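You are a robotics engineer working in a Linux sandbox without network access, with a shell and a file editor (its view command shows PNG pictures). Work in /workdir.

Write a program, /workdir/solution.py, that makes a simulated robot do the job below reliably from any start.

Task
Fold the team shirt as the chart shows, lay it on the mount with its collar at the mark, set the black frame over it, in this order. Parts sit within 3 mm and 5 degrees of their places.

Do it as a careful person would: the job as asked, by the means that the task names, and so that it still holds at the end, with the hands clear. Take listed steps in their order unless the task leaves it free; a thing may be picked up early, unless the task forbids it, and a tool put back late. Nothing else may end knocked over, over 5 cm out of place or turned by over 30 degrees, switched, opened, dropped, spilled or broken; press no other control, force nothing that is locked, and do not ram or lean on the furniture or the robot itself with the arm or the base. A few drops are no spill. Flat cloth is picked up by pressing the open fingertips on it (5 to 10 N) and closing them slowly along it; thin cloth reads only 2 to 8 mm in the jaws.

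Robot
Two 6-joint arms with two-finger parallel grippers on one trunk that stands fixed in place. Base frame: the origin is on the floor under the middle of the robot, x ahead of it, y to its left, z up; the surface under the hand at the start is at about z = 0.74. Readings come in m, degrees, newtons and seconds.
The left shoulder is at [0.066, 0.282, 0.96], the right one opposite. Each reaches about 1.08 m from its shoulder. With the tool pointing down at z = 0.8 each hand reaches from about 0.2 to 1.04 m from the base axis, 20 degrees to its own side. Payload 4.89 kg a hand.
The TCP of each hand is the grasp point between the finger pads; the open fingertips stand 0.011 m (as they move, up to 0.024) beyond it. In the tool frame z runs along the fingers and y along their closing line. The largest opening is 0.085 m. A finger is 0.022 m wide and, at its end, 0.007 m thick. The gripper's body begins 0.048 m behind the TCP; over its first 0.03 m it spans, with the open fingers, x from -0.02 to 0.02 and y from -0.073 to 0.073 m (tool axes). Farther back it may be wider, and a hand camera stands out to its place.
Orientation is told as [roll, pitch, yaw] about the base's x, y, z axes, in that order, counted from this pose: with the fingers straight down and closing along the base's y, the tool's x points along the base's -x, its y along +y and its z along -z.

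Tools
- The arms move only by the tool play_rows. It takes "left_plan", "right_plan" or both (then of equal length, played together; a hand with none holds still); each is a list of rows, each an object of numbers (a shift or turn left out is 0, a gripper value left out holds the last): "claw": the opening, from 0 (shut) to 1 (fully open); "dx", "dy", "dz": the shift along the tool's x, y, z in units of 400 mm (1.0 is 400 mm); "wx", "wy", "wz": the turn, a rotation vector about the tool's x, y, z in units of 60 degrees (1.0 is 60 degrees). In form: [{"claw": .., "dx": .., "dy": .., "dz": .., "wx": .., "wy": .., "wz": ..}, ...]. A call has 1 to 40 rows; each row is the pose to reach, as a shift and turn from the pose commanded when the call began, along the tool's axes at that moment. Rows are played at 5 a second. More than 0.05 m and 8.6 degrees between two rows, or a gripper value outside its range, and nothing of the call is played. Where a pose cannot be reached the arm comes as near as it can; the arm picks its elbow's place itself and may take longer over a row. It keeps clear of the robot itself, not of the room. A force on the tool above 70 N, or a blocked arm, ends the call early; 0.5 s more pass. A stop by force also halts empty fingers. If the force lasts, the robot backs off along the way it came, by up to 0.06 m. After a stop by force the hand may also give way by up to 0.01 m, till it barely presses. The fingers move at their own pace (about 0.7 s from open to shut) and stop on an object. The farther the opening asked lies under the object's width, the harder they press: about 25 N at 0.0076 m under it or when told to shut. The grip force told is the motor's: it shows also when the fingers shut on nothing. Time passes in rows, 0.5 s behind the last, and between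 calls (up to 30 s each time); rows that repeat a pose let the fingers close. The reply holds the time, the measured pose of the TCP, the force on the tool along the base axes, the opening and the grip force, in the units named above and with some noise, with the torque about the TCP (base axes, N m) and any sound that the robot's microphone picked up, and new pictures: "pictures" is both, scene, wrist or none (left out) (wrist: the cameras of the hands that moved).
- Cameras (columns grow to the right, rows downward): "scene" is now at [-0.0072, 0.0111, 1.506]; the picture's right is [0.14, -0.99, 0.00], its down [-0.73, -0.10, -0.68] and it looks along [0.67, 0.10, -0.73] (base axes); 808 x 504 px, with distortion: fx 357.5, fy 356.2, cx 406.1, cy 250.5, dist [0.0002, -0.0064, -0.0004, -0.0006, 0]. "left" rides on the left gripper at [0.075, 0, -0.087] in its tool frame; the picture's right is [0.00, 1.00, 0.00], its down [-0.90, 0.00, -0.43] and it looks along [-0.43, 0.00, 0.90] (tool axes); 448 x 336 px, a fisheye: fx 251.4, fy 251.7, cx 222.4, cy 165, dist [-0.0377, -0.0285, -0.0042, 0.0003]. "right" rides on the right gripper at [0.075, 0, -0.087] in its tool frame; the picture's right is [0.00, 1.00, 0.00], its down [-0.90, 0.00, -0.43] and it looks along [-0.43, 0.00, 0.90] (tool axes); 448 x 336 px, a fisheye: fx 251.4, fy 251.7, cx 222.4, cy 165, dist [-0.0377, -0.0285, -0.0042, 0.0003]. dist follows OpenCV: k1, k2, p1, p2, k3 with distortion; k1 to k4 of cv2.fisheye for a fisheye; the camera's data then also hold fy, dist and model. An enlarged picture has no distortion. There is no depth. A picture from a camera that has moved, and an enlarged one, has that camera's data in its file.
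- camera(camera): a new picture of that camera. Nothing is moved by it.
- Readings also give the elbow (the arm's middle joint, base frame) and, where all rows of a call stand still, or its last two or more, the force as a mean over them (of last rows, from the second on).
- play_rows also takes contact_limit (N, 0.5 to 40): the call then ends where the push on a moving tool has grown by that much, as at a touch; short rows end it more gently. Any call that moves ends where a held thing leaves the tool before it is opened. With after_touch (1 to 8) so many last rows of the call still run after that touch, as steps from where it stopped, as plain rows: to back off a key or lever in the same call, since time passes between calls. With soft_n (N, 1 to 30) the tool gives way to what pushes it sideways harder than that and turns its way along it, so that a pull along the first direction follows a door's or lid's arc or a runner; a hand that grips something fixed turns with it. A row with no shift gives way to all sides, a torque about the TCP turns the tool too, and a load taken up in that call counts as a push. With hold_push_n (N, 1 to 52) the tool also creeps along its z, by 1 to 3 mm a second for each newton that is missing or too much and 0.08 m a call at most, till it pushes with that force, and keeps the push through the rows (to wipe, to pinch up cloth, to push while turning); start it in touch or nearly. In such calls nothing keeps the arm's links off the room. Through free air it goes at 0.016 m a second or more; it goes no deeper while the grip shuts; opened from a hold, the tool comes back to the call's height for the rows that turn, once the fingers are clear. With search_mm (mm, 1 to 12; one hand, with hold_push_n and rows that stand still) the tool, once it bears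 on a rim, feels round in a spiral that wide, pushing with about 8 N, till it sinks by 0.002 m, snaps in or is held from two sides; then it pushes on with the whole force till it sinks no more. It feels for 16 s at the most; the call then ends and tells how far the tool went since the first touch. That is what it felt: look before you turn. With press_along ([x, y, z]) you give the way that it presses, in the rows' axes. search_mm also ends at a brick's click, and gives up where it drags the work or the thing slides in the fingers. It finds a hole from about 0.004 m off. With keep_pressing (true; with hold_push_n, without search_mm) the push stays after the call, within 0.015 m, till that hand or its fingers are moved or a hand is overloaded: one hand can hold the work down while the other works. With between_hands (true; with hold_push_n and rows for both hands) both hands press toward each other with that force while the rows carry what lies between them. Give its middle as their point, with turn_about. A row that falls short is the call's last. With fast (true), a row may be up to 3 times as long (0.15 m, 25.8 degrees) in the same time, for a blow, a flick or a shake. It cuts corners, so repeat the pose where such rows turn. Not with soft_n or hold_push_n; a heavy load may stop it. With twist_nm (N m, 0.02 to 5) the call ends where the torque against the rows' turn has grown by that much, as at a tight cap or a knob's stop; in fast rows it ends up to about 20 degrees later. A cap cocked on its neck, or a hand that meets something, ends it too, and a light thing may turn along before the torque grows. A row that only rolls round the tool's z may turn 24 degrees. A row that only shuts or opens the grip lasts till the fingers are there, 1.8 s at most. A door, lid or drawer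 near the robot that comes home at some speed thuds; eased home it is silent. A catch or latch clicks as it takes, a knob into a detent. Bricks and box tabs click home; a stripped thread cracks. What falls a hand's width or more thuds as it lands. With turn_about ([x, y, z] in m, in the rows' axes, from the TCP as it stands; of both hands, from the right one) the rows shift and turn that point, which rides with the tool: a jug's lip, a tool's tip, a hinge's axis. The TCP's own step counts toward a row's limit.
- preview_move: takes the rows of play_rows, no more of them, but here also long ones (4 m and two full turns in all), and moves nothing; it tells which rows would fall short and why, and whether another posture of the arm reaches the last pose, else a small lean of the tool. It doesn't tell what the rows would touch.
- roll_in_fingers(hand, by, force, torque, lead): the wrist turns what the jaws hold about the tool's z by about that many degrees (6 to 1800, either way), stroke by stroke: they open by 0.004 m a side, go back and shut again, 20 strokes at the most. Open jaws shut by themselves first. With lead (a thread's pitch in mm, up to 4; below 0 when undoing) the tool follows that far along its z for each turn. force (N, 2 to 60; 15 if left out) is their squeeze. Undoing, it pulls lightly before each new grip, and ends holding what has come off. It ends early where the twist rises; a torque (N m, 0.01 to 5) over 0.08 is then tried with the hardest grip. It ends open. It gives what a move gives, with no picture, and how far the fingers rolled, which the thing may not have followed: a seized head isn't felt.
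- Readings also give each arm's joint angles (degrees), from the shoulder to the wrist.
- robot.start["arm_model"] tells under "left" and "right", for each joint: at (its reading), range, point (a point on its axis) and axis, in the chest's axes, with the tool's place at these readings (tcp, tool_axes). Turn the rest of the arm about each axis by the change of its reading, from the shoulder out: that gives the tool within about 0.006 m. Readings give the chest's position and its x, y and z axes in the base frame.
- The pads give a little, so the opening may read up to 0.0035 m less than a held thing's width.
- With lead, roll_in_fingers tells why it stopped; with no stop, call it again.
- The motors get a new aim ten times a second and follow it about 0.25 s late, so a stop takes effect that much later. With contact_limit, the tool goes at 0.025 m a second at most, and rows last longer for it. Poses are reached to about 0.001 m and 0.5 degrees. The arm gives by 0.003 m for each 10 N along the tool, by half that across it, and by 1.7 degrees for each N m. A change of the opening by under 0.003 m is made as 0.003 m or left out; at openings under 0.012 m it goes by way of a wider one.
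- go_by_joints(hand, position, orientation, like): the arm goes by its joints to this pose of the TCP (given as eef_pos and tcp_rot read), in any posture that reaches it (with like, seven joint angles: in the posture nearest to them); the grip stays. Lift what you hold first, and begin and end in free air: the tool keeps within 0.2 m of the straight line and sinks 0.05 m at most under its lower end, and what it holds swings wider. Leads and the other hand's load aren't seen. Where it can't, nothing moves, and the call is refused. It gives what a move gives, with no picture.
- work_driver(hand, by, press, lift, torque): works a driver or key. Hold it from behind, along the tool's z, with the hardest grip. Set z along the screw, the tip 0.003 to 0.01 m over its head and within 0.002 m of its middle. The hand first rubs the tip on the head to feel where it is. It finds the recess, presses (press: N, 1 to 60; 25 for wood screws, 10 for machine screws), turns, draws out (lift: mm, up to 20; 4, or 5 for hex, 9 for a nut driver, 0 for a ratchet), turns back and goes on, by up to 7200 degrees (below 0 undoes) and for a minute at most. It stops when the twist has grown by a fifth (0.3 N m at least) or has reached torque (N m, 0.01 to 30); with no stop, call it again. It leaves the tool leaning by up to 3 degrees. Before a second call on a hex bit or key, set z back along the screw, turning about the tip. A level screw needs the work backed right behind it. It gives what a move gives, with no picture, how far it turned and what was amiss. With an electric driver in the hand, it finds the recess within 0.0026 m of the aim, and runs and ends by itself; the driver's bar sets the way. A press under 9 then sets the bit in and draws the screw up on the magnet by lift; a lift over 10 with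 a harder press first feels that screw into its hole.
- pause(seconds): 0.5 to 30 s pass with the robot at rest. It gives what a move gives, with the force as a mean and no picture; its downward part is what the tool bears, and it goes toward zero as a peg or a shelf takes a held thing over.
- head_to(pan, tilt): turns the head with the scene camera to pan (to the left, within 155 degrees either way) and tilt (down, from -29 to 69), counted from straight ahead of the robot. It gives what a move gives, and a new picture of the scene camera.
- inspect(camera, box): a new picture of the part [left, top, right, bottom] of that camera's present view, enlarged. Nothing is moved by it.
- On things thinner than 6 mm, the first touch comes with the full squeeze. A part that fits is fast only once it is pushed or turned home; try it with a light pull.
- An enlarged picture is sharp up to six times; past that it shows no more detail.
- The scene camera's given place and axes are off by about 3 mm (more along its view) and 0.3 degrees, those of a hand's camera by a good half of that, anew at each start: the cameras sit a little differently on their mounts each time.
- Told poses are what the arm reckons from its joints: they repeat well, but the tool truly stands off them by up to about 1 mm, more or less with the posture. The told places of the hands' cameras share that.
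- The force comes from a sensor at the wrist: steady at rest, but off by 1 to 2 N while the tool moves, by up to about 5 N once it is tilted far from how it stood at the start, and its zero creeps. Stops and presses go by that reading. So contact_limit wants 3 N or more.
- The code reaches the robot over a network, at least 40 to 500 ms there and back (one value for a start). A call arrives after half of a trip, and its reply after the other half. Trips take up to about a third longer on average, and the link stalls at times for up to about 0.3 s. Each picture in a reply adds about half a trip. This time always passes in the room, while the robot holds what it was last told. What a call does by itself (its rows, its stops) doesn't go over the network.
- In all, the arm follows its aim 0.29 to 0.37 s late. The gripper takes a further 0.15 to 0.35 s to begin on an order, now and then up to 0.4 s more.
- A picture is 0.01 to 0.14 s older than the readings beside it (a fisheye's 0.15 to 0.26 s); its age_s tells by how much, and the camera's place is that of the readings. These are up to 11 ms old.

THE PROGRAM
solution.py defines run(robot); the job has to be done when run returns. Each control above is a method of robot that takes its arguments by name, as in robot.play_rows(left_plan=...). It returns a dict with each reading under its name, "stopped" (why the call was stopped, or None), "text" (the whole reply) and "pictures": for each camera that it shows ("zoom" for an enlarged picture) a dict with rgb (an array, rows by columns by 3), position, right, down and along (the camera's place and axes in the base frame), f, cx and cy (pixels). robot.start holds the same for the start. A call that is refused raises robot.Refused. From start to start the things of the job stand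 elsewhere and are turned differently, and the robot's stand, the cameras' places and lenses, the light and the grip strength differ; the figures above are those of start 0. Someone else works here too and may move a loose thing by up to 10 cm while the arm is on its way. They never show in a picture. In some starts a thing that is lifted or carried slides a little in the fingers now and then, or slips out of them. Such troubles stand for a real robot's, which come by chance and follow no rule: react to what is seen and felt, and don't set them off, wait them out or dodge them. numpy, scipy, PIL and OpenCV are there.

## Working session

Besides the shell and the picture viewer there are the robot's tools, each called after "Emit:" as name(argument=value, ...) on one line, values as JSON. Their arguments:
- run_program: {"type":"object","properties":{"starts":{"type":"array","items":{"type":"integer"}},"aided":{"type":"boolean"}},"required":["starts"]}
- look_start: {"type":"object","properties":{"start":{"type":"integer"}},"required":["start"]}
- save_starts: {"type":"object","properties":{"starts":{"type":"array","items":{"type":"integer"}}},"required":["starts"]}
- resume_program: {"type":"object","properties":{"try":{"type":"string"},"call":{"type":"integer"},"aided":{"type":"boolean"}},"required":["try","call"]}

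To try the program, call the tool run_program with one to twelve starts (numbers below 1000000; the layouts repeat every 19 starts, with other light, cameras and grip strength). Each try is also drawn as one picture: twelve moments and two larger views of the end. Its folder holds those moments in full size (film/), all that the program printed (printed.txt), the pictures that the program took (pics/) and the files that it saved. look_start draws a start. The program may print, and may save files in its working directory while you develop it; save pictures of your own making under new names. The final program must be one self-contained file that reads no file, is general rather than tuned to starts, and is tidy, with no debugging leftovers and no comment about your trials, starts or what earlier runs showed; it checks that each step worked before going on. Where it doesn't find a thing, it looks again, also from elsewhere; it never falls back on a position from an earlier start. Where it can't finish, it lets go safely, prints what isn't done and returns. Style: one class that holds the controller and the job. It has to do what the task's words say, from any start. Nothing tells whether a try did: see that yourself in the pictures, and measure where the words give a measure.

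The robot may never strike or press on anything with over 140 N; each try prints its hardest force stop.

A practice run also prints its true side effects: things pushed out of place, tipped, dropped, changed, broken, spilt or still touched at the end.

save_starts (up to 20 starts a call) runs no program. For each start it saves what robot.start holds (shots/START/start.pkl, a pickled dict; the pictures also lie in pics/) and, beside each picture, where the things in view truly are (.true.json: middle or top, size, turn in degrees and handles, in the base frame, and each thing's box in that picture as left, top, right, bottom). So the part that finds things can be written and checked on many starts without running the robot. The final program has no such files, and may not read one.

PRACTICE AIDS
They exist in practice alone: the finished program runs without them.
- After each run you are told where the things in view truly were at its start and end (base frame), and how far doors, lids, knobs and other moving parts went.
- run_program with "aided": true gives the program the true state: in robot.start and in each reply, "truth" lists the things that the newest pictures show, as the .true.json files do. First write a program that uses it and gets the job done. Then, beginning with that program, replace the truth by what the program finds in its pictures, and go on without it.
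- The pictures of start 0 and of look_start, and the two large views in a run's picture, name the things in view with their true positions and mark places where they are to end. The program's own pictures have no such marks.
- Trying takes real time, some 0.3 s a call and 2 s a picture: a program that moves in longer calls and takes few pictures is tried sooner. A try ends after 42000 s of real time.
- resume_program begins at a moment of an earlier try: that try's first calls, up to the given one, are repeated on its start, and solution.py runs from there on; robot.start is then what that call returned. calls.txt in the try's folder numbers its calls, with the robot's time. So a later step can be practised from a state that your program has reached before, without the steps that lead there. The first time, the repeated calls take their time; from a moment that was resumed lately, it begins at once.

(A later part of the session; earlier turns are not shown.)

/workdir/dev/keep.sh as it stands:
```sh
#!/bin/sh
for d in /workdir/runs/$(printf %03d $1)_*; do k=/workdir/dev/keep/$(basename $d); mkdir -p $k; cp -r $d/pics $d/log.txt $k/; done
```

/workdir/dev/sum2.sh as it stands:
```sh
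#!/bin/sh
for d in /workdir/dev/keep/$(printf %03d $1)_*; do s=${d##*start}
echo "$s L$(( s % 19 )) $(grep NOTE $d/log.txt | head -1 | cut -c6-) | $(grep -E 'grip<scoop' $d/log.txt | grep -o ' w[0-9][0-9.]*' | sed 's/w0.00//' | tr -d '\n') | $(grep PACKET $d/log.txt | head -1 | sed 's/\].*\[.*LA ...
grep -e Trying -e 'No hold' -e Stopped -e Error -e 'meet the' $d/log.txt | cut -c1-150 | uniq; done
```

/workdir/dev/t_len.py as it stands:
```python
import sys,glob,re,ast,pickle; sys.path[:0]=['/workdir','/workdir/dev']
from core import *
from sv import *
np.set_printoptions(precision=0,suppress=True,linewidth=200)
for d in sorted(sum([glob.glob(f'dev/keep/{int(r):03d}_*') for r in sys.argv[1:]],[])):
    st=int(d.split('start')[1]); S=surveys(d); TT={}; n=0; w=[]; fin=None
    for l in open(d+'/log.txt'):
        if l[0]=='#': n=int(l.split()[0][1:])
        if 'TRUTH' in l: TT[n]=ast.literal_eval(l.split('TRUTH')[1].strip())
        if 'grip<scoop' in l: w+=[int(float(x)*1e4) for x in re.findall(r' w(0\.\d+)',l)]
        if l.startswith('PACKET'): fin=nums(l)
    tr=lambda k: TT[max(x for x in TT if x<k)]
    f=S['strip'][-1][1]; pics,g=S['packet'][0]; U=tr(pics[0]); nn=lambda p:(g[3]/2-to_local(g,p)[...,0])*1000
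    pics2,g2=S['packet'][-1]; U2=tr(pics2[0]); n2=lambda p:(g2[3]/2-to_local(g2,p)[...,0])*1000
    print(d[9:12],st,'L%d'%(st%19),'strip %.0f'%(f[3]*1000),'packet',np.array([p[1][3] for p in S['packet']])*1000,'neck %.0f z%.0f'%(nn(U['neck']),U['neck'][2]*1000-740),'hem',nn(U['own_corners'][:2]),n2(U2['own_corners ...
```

Emit:
run_program(starts=[995,999,1000,1002,1004,1006,1012,1016,1019,1020,1022,1024], aided=true)

```text
start 995: the program ran to its end; ended at 585 s after 234 calls; force stops 0; side effects: none; picture: runs/024_start995/film.png
truly, at the start (base frame, m): red team shirt middle [0.725, 0.11, 0.742], its own corners (two of the hem, then the upper outer ends) [[0.469, 0.235, 0.742], [0.525, -0.093, 0.742], [0.881, -0.119, 0.743], [0.796, 0.378, 0.743]], the middle of its top edge [0.925, 0.144, 0.742], 100% lying open; black box frame middle [0.605, 0.569, 0.78], turned -118.0 degrees; shirt mount middle [0.722, -0.323, 0.748], turned -83.0 degrees
truly, at the end (base frame, m): red team shirt middle [0.708, -0.32, 0.769], its own corners (two of the hem, then the upper outer ends) [[0.805, -0.29, 0.769], [0.81, -0.33, 0.768], [0.73, -0.255, 0.765], [0.728, -0.355, 0.768]], the middle of its top edge [0.812, -0.309, 0.761], 25% lying open; black box frame middle [0.72, -0.322, 0.788], turned -84.0 degrees
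truly, parts that move: white mailer left inner wall turns from 90 (shut) to 0 (open) degrees: -0 at the start, -0 to -0 on the way, -0 at the end; white mailer left wall top turns from 90 (shut) to 0 (open) degrees: -0 at the start, -0 to -0 on the way, -0 at the end; white mailer left outer wall turns from 90 (shut) to 0 (open) degrees: 0 at the start, 0 to 0 on the way, 0 at the end; white mailer left back ear turns from 90 (shut) to 0 (open) degrees: 0 at the start, 0 to 0 on the way, 0 at the end; white mailer left front ear turns from 90 (shut) to 0 (open) degrees: 0 at the start, 0 to 0 on the way, 0 at the end; white mailer left lid wing turns from 90 (shut) to 0 (open) degrees: 0 at the start, 0 to 0 on the way, 0 at the end

start 999: the program ran to its end; ended at 767 s after 315 calls; force stops 0; side effects: none; picture: runs/024_start999/film.png
truly, at the start (base frame, m): red team shirt middle [0.834, -0.197, 0.742], its own corners (two of the hem, then the upper outer ends) [[0.61, -0.02, 0.742], [0.595, -0.352, 0.742], [0.937, -0.454, 0.743], [0.96, 0.05, 0.743]], the middle of its top edge [1.037, -0.206, 0.742], 100% lying open; black box frame middle [0.825, 0.265, 0.78], turned 164.0 degrees
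truly, at the end (base frame, m): red team shirt middle [0.728, -0.609, 0.769], its own corners (two of the hem, then the upper outer ends) [[0.825, -0.612, 0.77], [0.826, -0.642, 0.768], [0.76, -0.546, 0.765], [0.748, -0.574, 0.785]], the middle of its top edge [0.832, -0.614, 0.771], 24% lying open; black box frame middle [0.739, -0.618, 0.788], turned -95.0 degrees
truly, parts that move: white mailer left inner wall turns from 90 (shut) to 0 (open) degrees: -0 at the start, -0 to -0 on the way, -0 at the end

start 1000: the program ran to its end; ended at 625 s after 239 calls; force stops 0; side effects: none; picture: runs/024_start1000/film.png
truly, at the start (base frame, m): red team shirt middle [0.823, -0.032, 0.742], its own corners (two of the hem, then the upper outer ends) [[0.573, 0.108, 0.742], [0.611, -0.223, 0.742], [0.965, -0.269, 0.743], [0.908, 0.232, 0.743]], the middle of its top edge [1.024, -0.009, 0.742], 100% lying open; black box frame middle [0.821, 0.475, 0.78], turned -50.0 degrees; shirt mount middle [0.808, -0.428, 0.748], turned -87.0 degrees
truly, at the end (base frame, m): red team shirt middle [0.797, -0.426, 0.768], its own corners (two of the hem, then the upper outer ends) [[0.883, -0.402, 0.771], [0.885, -0.435, 0.774], [0.824, -0.361, 0.766], [0.812, -0.464, 0.769]], the middle of its top edge [0.887, -0.406, 0.785], 25% lying open; black box frame middle [0.806, -0.426, 0.788], turned 94.0 degrees
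truly, parts that move: white mailer left inner wall turns from 90 (shut) to 0 (open) degrees: -0 at the start, -0 to -0 on the way, -0 at the end; white mailer left wall top turns from 90 (shut) to 0 (open) degrees: -0 at the start, -0 to -0 on the way, -0 at the end; white mailer left outer wall turns from 90 (shut) to 0 (open) degrees: 0 at the start, 0 to 0 on the way, 0 at the end; white mailer left back ear turns from 90 (shut) to 0 (open) degrees: 0 at the start, 0 to 0 on the way, 0 at the end; white mailer left front ear turns from 90 (shut) to 0 (open) degrees: 0 at the start, 0 to 0 on the way, 0 at the end; white mailer left lid wing turns from 90 (shut) to 0 (open) degrees: 0 at the start, 0 to 0 on the way, 0 at the end

start 1002: the program ran to its end; ended at 657 s after 244 calls; force stops 0; side effects: none; picture: runs/024_start1002/film.png
truly, at the start (base frame, m): red team shirt middle [0.776, 0.06, 0.742], its own corners (two of the hem, then the upper outer ends) [[0.52, 0.187, 0.742], [0.574, -0.141, 0.742], [0.93, -0.17, 0.743], [0.848, 0.328, 0.743]], the middle of its top edge [0.976, 0.093, 0.742], 100% lying open; black box frame middle [0.722, 0.523, 0.78], turned 163.0 degrees; shirt mount middle [0.769, -0.373, 0.748], turned -84.0 degrees; shirt chart middle [1.11, -0.255, 0.873], turned -84.0 degrees
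truly, at the end (base frame, m): red team shirt middle [0.75, -0.367, 0.768], its own corners (two of the hem, then the upper outer ends) [[0.844, -0.313, 0.766], [0.836, -0.383, 0.767], [0.765, -0.296, 0.764], [0.779, -0.393, 0.773]], the middle of its top edge [0.864, -0.346, 0.758], 27% lying open; black box frame middle [0.768, -0.373, 0.788], turned -83.0 degrees
truly, parts that move: white mailer left inner wall turns from 90 (shut) to 0 (open) degrees: -0 at the start, -0 to -0 on the way, -0 at the end; white mailer left wall top turns from 90 (shut) to 0 (open) degrees: -0 at the start, -0 to -0 on the way, -0 at the end; white mailer left outer wall turns from 90 (shut) to 0 (open) degrees: 0 at the start, 0 to 0 on the way, 0 at the end; white mailer left back ear turns from 90 (shut) to 0 (open) degrees: 0 at the start, 0 to 0 on the way, 0 at the end; white mailer left front ear turns from 90 (shut) to 0 (open) degrees: 0 at the start, 0 to 0 on the way, 0 at the end; white mailer left lid wing turns from 90 (shut) to 0 (open) degrees: 0 at the start, 0 to 0 on the way, 0 at the end

start 1004: the program ran to its end; ended at 648 s after 250 calls; force stops 0; side effects: none; picture: runs/024_start1004/film.png
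truly, at the start (base frame, m): red team shirt middle [0.746, -0.004, 0.742], its own corners (two of the hem, then the upper outer ends) [[0.512, 0.158, 0.742], [0.518, -0.175, 0.742], [0.866, -0.255, 0.743], [0.856, 0.25, 0.743]], the middle of its top edge [0.949, -0.001, 0.742], 100% lying open; black box frame middle [0.723, 0.458, 0.78], turned 29.0 degrees; shirt mount middle [0.678, -0.433, 0.748], turned -92.0 degrees
truly, at the end (base frame, m): red team shirt middle [0.665, -0.429, 0.769], its own corners (two of the hem, then the upper outer ends) [[0.764, -0.412, 0.769], [0.758, -0.465, 0.766], [0.693, -0.363, 0.765], [0.681, -0.458, 0.773]], the middle of its top edge [0.776, -0.428, 0.761], 25% lying open; black box frame middle [0.675, -0.432, 0.788], turned 87.0 degrees; shirt mount middle [0.675, -0.432, 0.748], turned -92.0 degrees
truly, parts that move: white mailer left inner wall turns from 90 (shut) to 0 (open) degrees: -0 at the start, -0 to -0 on the way, -0 at the end; white mailer left wall top turns from 90 (shut) to 0 (open) degrees: -0 at the start, -0 to -0 on the way, -0 at the end; white mailer left outer wall turns from 90 (shut) to 0 (open) degrees: 0 at the start, 0 to 0 on the way, 0 at the end; white mailer left back ear turns from 90 (shut) to 0 (open) degrees: 0 at the start, 0 to 0 on the way, 0 at the end; white mailer left front ear turns from 90 (shut) to 0 (open) degrees: 0 at the start, 0 to 0 on the way, 0 at the end; white mailer left lid wing turns from 90 (shut) to 0 (open) degrees: 0 at the start, 0 to 0 on the way, 0 at the end

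start 1006: the program ran to its end; ended at 623 s after 244 calls; force stops 0; side effects: none; picture: runs/024_start1006/film.png
truly, at the start (base frame, m): red team shirt middle [0.748, -0.091, 0.742], its own corners (two of the hem, then the upper outer ends) [[0.512, 0.071, 0.742], [0.52, -0.262, 0.742], [0.868, -0.34, 0.743], [0.856, 0.164, 0.743]], the middle of its top edge [0.95, -0.086, 0.742], 100% lying open; black box frame middle [0.662, 0.394, 0.78], turned -14.0 degrees; shirt mount middle [0.741, -0.499, 0.748], turned -88.0 degrees
truly, at the end (base frame, m): red team shirt middle [0.731, -0.496, 0.768], its own corners (two of the hem, then the upper outer ends) [[0.829, -0.477, 0.766], [0.824, -0.515, 0.77], [0.758, -0.431, 0.765], [0.741, -0.54, 0.769]], the middle of its top edge [0.827, -0.483, 0.767], 24% lying open; black box frame middle [0.738, -0.5, 0.788], turned 91.0 degrees
truly, parts that move: white mailer left inner wall turns from 90 (shut) to 0 (open) degrees: -0 at the start, -0 to -0 on the way, -0 at the end; white mailer left outer wall turns from 90 (shut) to 0 (open) degrees: 0 at the start, 0 to 0 on the way, 0 at the end; white mailer left lid wing turns from 90 (shut) to 0 (open) degrees: 0 at the start, 0 to 0 on the way, 0 at the end; white mailer left wall top turns from 90 (shut) to 0 (open) degrees: -0 at the start, -0 to -0 on the way, -0 at the end; white mailer left front ear turns from 90 (shut) to 0 (open) degrees: 0 at the start, 0 to 0 on the way, 0 at the end

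start 1012: the program ran to its end; ended at 614 s after 240 calls; force stops 0; side effects: none; picture: runs/024_start1012/film.png
truly, at the start (base frame, m): red team shirt middle [0.763, 0.083, 0.742], its own corners (two of the hem, then the upper outer ends) [[0.52, 0.232, 0.742], [0.544, -0.1, 0.742], [0.896, -0.161, 0.743], [0.86, 0.343, 0.743]], the middle of its top edge [0.966, 0.097, 0.742], 100% lying open; black box frame middle [0.736, 0.557, 0.78], turned -51.0 degrees; shirt mount middle [0.717, -0.348, 0.748], turned -89.0 degrees
truly, at the end (base frame, m): red team shirt middle [0.704, -0.344, 0.768], its own corners (two of the hem, then the upper outer ends) [[0.796, -0.312, 0.766], [0.801, -0.377, 0.767], [0.729, -0.281, 0.767], [0.717, -0.366, 0.769]], the middle of its top edge [0.816, -0.338, 0.758], 27% lying open; black box frame middle [0.717, -0.348, 0.788], turned 91.0 degrees
truly, parts that move: white mailer left inner wall turns from 90 (shut) to 0 (open) degrees: -0 at the start, -0 to -0 on the way, -0 at the end; white mailer left wall top turns from 90 (shut) to 0 (open) degrees: -0 at the start, -0 to -0 on the way, -0 at the end; white mailer left outer wall turns from 90 (shut) to 0 (open) degrees: 0 at the start, 0 to 0 on the way, 0 at the end; white mailer left back ear turns from 90 (shut) to 0 (open) degrees: 0 at the start, 0 to 0 on the way, 0 at the end; white mailer left front ear turns from 90 (shut) to 0 (open) degrees: 0 at the start, 0 to 0 on the way, 0 at the end; white mailer left lid wing turns from 90 (shut) to 0 (open) degrees: 0 at the start, 0 to 0 on the way, 0 at the end

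start 1016: the program ran to its end; ended at 619 s after 245 calls; force stops 0; side effects: none; picture: runs/024_start1016/film.png
truly, at the start (base frame, m): red team shirt middle [0.755, 0.017, 0.742], its own corners (two of the hem, then the upper outer ends) [[0.525, 0.185, 0.742], [0.522, -0.148, 0.742], [0.868, -0.236, 0.743], [0.872, 0.268, 0.743]], the middle of its top edge [0.958, 0.015, 0.742], 100% lying open; black box frame middle [0.72, 0.491, 0.78], turned 34.0 degrees; shirt mount middle [0.675, -0.409, 0.748], turned -93.0 degrees
truly, at the end (base frame, m): red team shirt middle [0.661, -0.407, 0.769], its own corners (two of the hem, then the upper outer ends) [[0.749, -0.4, 0.771], [0.744, -0.45, 0.764], [0.696, -0.347, 0.765], [0.686, -0.445, 0.769]], the middle of its top edge [0.776, -0.404, 0.758], 26% lying open; black box frame middle [0.673, -0.409, 0.788], turned 87.0 degrees; shirt mount middle [0.672, -0.409, 0.748], turned -93.0 degrees
truly, parts that move: white mailer left inner wall turns from 90 (shut) to 0 (open) degrees: -0 at the start, -0 to -0 on the way, -0 at the end; white mailer left wall top turns from 90 (shut) to 0 (open) degrees: -0 at the start, -0 to -0 on the way, -0 at the end; white mailer left outer wall turns from 90 (shut) to 0 (open) degrees: 0 at the start, 0 to 0 on the way, 0 at the end; white mailer left back ear turns from 90 (shut) to 0 (open) degrees: 0 at the start, 0 to 0 on the way, 0 at the end; white mailer left front ear turns from 90 (shut) to 0 (open) degrees: 0 at the start, 0 to 0 on the way, 0 at the end; white mailer left lid wing turns from 90 (shut) to 0 (open) degrees: 0 at the start, 0 to 0 on the way, 0 at the end

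start 1019: the program ran to its end; ended at 712 s after 247 calls; force stops 0; side effects: none; picture: runs/024_start1019/film.png
truly, at the start (base frame, m): red team shirt middle [0.823, -0.032, 0.742], its own corners (two of the hem, then the upper outer ends) [[0.573, 0.108, 0.742], [0.611, -0.223, 0.742], [0.965, -0.269, 0.743], [0.908, 0.232, 0.743]], the middle of its top edge [1.024, -0.009, 0.742], 100% lying open; black box frame middle [0.821, 0.475, 0.78], turned -50.0 degrees; shirt mount middle [0.808, -0.428, 0.748], turned -87.0 degrees
truly, at the end (base frame, m): red team shirt middle [0.796, -0.425, 0.768], its own corners (two of the hem, then the upper outer ends) [[0.886, -0.396, 0.767], [0.886, -0.448, 0.765], [0.826, -0.367, 0.764], [0.82, -0.448, 0.774]], the middle of its top edge [0.911, -0.413, 0.758], 26% lying open; black box frame middle [0.806, -0.426, 0.788], turned 93.0 degrees
truly, parts that move: white mailer left inner wall turns from 90 (shut) to 0 (open) degrees: -0 at the start, -0 to -0 on the way, -0 at the end; white mailer left wall top turns from 90 (shut) to 0 (open) degrees: -0 at the start, -0 to -0 on the way, -0 at the end; white mailer left outer wall turns from 90 (shut) to 0 (open) degrees: 0 at the start, 0 to 0 on the way, 0 at the end; white mailer left back ear turns from 90 (shut) to 0 (open) degrees: 0 at the start, 0 to 0 on the way, 0 at the end; white mailer left front ear turns from 90 (shut) to 0 (open) degrees: 0 at the start, 0 to 0 on the way, 0 at the end; white mailer left lid wing turns from 90 (shut) to 0 (open) degrees: 0 at the start, 0 to 0 on the way, 0 at the end

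start 1020: the program ran to its end; ended at 647 s after 243 calls; force stops 0; side effects: none; picture: runs/024_start1020/film.png
truly, at the start (base frame, m): red team shirt middle [0.692, -0.099, 0.742], its own corners (two of the hem, then the upper outer ends) [[0.446, 0.047, 0.742], [0.475, -0.285, 0.742], [0.828, -0.341, 0.743], [0.784, 0.162, 0.743]], the middle of its top edge [0.894, -0.082, 0.742], 100% lying open; black box frame middle [0.656, 0.374, 0.78], turned 154.0 degrees; shirt mount middle [0.652, -0.531, 0.748], turned -88.0 degrees; shirt chart middle [1.012, -0.447, 0.873], turned -88.0 degrees
truly, at the end (base frame, m): red team shirt middle [0.637, -0.526, 0.769], its own corners (two of the hem, then the upper outer ends) [[0.724, -0.486, 0.77], [0.711, -0.565, 0.768], [0.658, -0.46, 0.764], [0.662, -0.56, 0.77]], the middle of its top edge [0.749, -0.514, 0.758], 25% lying open; black box frame middle [0.653, -0.529, 0.788], turned -88.0 degrees; shirt mount middle [0.652, -0.528, 0.748], turned -88.0 degrees; brass clip middle [0.647, 0.699, 0.763], turned -88.0 degrees
truly, parts that move: white mailer left inner wall turns from 90 (shut) to 0 (open) degrees: -0 at the start, -0 to -0 on the way, -0 at the end; white mailer left wall top turns from 90 (shut) to 0 (open) degrees: -0 at the start, -0 to -0 on the way, -0 at the end; white mailer left outer wall turns from 90 (shut) to 0 (open) degrees: 0 at the start, 0 to 0 on the way, 0 at the end; white mailer left back ear turns from 90 (shut) to 0 (open) degrees: 0 at the start, 0 to 0 on the way, 0 at the end; white mailer left front ear turns from 90 (shut) to 0 (open) degrees: 0 at the start, 0 to 0 on the way, 0 at the end; white mailer left lid wing turns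 from 90 (shut) to 0 (open) degrees: 0 at the start, 0 to 0 on the way, 0 at the end

start 1022: the program ran to its end; ended at 660 s after 245 calls; force stops 0; side effects: none; picture: runs/024_start1022/film.png
truly, at the start (base frame, m): red team shirt middle [0.83, 0.134, 0.742], its own corners (two of the hem, then the upper outer ends) [[0.573, 0.259, 0.742], [0.63, -0.069, 0.742], [0.986, -0.095, 0.743], [0.9, 0.402, 0.743]], the middle of its top edge [1.03, 0.168, 0.742], 100% lying open; black box frame middle [0.694, 0.605, 0.78], turned -160.0 degrees
truly, at the end (base frame, m): red team shirt middle [0.813, -0.299, 0.768], its own corners (two of the hem, then the upper outer ends) [[0.894, -0.282, 0.77], [0.884, -0.319, 0.77], [0.839, -0.239, 0.765], [0.846, -0.328, 0.773]], the middle of its top edge [0.896, -0.29, 0.79], 25% lying open; black box frame middle [0.826, -0.299, 0.788], turned -83.0 degrees
truly, parts that move: white mailer left inner wall turns from 90 (shut) to 0 (open) degrees: -0 at the start, -0 to -0 on the way, -0 at the end; white mailer left wall top turns from 90 (shut) to 0 (open) degrees: -0 at the start, -0 to -0 on the way, -0 at the end; white mailer left outer wall turns from 90 (shut) to 0 (open) degrees: 0 at the start, 0 to 0 on the way, 0 at the end; white mailer left back ear turns from 90 (shut) to 0 (open) degrees: 0 at the start, 0 to 0 on the way, 0 at the end; white mailer left front ear turns from 90 (shut) to 0 (open) degrees: 0 at the start, 0 to 0 on the way, 0 at the end; white mailer left lid wing turns from 90 (shut) to 0 (open) degrees: 0 at the start, 0 to 0 on the way, 0 at the end

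start 1024: the program ran to its end; ended at 604 s after 233 calls; force stops 0; side effects: none; picture: runs/024_start1024/film.png
truly, at the start (base frame, m): red team shirt middle [0.718, -0.051, 0.742], its own corners (two of the hem, then the upper outer ends) [[0.496, 0.128, 0.742], [0.478, -0.204, 0.742], [0.818, -0.309, 0.743], [0.846, 0.195, 0.743]], the middle of its top edge [0.92, -0.062, 0.742], 100% lying open; black box frame middle [0.773, 0.47, 0.78], turned 101.0 degrees; shirt mount middle [0.655, -0.44, 0.748], turned -96.0 degrees
truly, at the end (base frame, m): red team shirt middle [0.642, -0.435, 0.768], its own corners (two of the hem, then the upper outer ends) [[0.728, -0.413, 0.763], [0.738, -0.469, 0.765], [0.671, -0.368, 0.768], [0.649, -0.467, 0.771]], the middle of its top edge [0.758, -0.448, 0.758], 27% lying open; black box frame middle [0.654, -0.438, 0.788], turned 84.0 degrees; shirt mount middle [0.653, -0.437, 0.748], turned -96.0 degrees
truly, parts that move: white mailer left inner wall turns from 90 (shut) to 0 (open) degrees: -0 at the start, -0 to -0 on the way, -0 at the end; white mailer left back ear turns from 90 (shut) to 0 (open) degrees: 0 at the start, 0 to 0 on the way, 0 at the end; white mailer left lid wing turns from 90 (shut) to 0 (open) degrees: 0 at the start, 0 to 0 on the way, 0 at the end
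```

```bash
cd /workdir && ls && ls dev
```

```text
__pycache__
core.py
dev
mk
pics
runs
shots
solution.py
start0
core_011.py
core_012.py
core_014.py
core_016.py
core_017.py
core_019.py
core_020.py
core_021.py
core_022.py
core_023.py
core_024.py
e1.py
e2.py
e3.py
fake.py
fin.py
hooks.py
keep
keep.sh
lay.pkl
lay.py
lib.py
mont.py
ov.py
st.sh
sum.sh
sum2.sh
sv.py
t_body.py
t_box.py
t_box2.py
t_col.py
t_edge.py
t_edge2.py
t_hem.py
t_land.py
t_lay.py
t_len.py
t_len2.py
t_neck.py
t_open.py
t_plan.py
t_plan2.py
t_share.py
t_share2.py
t_shirt.py
t_strip.py
tr.py
vis.py
x1.py
x10.py
x11.py
x12.py
x13.py
x2.py
x3.py
x4.py
x5.py
x6.py
x7.py
x8.py
x9.py
```

```bash
cd /workdir && dev/keep.sh 24; dev/sum2.sh 24; python3 dev/t_len.py 24; python3 dev/t_len2.py 24; python3 dev/sv.py 024 6 packet,laid
```

```text
1000 L12 0.186 | w0.01 78 | [.020 .007] -8.4 > [.000 .000] -0.3 [0.215 .178] LAID [-.008 -0.001 ] [.081 .012] 0.803 hem [.079 0.079 ]
1002 L14 0.186 | 88 6 | [.001 .002] -2.6 > [-.000 -.000] 0.3 [.225 .184] LAID [-.013 .002] [0.102 .008] 0.788 hem [.087 0.07 ]
1004 L16 0.186 | 87 76 | [.001 .001] -0.7 > [0.002 .001] -0.7 [.225 .177] LAID [-0.013 .002] [.097 .008] 0.789 hem [.085 .082]
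1006 L18 0.186 | 81 7 | [0.002 .002] -0.8 > [-.000 .000] -0.2 [.214 .174] LAID [-.008 .000] [.089 .010] 0.79 hem [.091 .085]
1012 L5 0.183 | 95 72 | [.003 .003] -3.4 > [-.000 .001] -0.3 [.223 .183] LAID [-.011 0.003 ] [.099 .008] 0.787 hem [.080 .084]
1016 L9 0.183 | 84 44 87 61 | [0.011 .001] -2.5 > [-.000 .000] 0.6 [.224 .181] LAID [-.011 .001] [0.102 .011] 0.786 hem [.075 .073]
1019 L12 0.183 | 95 68 | [.012 .005] -6.1 > [.000 .000] -0.2 [.225 .181] LAID [-.009 -.000] [.105 .005] 0.787 hem [.082 .079]
1020 L13 0.183 | 81 67 | [.007 .003] -0.2 > [-.000 .000] 0.2 [.224 .172] LAID [-.011 .001] [.099 .010] 0.787 hem [.075 0.061 ]
1022 L15 0.183 | 84 44 92 67 | [.035 .002] -4.4 > [-0.001 .000] -0.1 [0.224 .178] LAID [-.011 -.000] [.069 0. ] 0.794 hem [.071 .057]
1024 L17 0.183 | 67 7 | [ .001 -.000] 0.9 > [ .001 -.000] 0.9 [.227 .182] LAID [-0.011 -0. ] [ .106 -.000] 0.789 hem [.072 .088]
995 L7 0.186 | 79 73 | [-.000 .000] -0.8 > [-.000 .000] -0.8 [.221 .174] LAID [-.009 -.000] [ .092 -.000] 0.787 hem [.088 .089]
999 L11 0.186 | 95 71 | [.017 .007] -6.6 > [.000 .002] 0.1 [.219 .177] LAID [-.011 .006] [.091 .010] 0.798 hem [.085 .088]
#68 play_rows carry<fold_side<fold_left_side<attempt t=133.2 wall=845 ODD ['left hand out of reach,approached as far as the arm can:row 2 (row 2: the 
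024 1000 L12 strip 429 packet [224. 222. 217.] neck 214 z-23 hem [189. 190.] [186. 189.] [100, 78] final [215. 178.] neck 82 top 47 [80. 79.]
024 1002 L14 strip 445 packet [246. 244. 223.] neck 233 z2 hem [200. 185.] [197. 180.] [88, 60] final [226. 185.] neck 102 top 32 [87. 70.]
024 1004 L16 strip 450 packet [240. 238. 220.] neck 229 z2 hem [200. 197.] [198. 196.] [87, 76] final [226. 178.] neck 98 top 33 [85. 82.]
024 1006 L18 strip 452 packet [242. 240. 219.] neck 227 z2 hem [196. 196.] [193. 194.] [81, 70] final [215. 174.] neck 89 top 34 [91. 85.]
024 1012 L5 strip 444 packet [240. 238. 221.] neck 227 z2 hem [191. 194.] [190. 195.] [95, 72] final [223. 183.] neck 99 top 31 [81. 85.]
024 1016 L9 strip 449 packet [247. 245. 224.] neck 235 z2 hem [194. 183.] [190. 186.] [84, 44, 87, 61] final [224. 181.] neck 102 top 30 [76. 74.]
024 1019 L12 strip 434 packet [237. 235. 221.] neck 228 z-11 hem [190. 190.] [188. 189.] [95, 68] final [226. 182.] neck 105 top 31 [82. 79.]
024 1020 L13 strip 445 packet [244. 241. 221.] neck 232 z2 hem [196. 179.] [194. 176.] [81, 67] final [225. 173.] neck 100 top 31 [76. 61.]
024 1022 L15 strip 428 packet [239. 236. 222.] neck 228 z-12 hem [186. 173.] [185. 173.] [84, 44, 92, 67] final [224. 179.] neck 69 top 38 [71. 58.]
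024 1024 L17 strip 445 packet [247. 244. 222.] neck 233 z2 hem [183. 202.] [180. 200.] [67, 70] final [227. 182.] neck 107 top 33 [72. 89.]
024 995 L7 strip 450 packet [238. 236. 217.] neck 225 z2 hem [203. 198.] [200. 195.] [79, 73] final [222. 175.] neck 93 top 31 [89. 89.]
024 999 L11 strip 430 packet [205. 202. 207. 210.] neck 173 z-59 hem [189. 189.] [187. 193.] [95, 71] final [219. 177.] neck 92 top 42 [86. 88.]
024 1000 L12 strip 429 est 239 ins 186 len 224 neck 224 | ins 182 len 217 neck 222
024 1002 L14 strip 445 est 250 ins 242 len 246 neck 232 | ins 187 len 223 neck 228
024 1004 L16 strip 450 est 249 ins 271 len 240 neck 229 | ins 185 len 220 neck 226
024 1006 L18 strip 452 est 231 ins 224 len 242 neck 227 | ins 186 len 219 neck 223
024 1012 L5 strip 444 est 263 ins 273 len 240 neck 227 | ins 183 len 221 neck 225
024 1016 L9 strip 449 est 256 ins 268 len 247 neck 235 | ins 187 len 224 neck 229
024 1019 L12 strip 434 est 254 ins 207 len 237 neck 232 | ins 185 len 221 neck 226
024 1020 L13 strip 445 est 247 ins 263 len 244 neck 231 | ins 184 len 221 neck 227
024 1022 L15 strip 428 est 263 ins 209 len 239 neck 233 | ins 186 len 222 neck 229
024 1024 L17 strip 445 est 241 ins 256 len 247 neck 232 | ins 185 len 222 neck 228
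024 995 L7 strip 450 est 255 ins 272 len 238 neck 225 | ins 182 len 217 neck 220
024 999 L11 strip 430 est 209 ins 151 len 205 neck 218 | ins 174 len 210 neck 217
```

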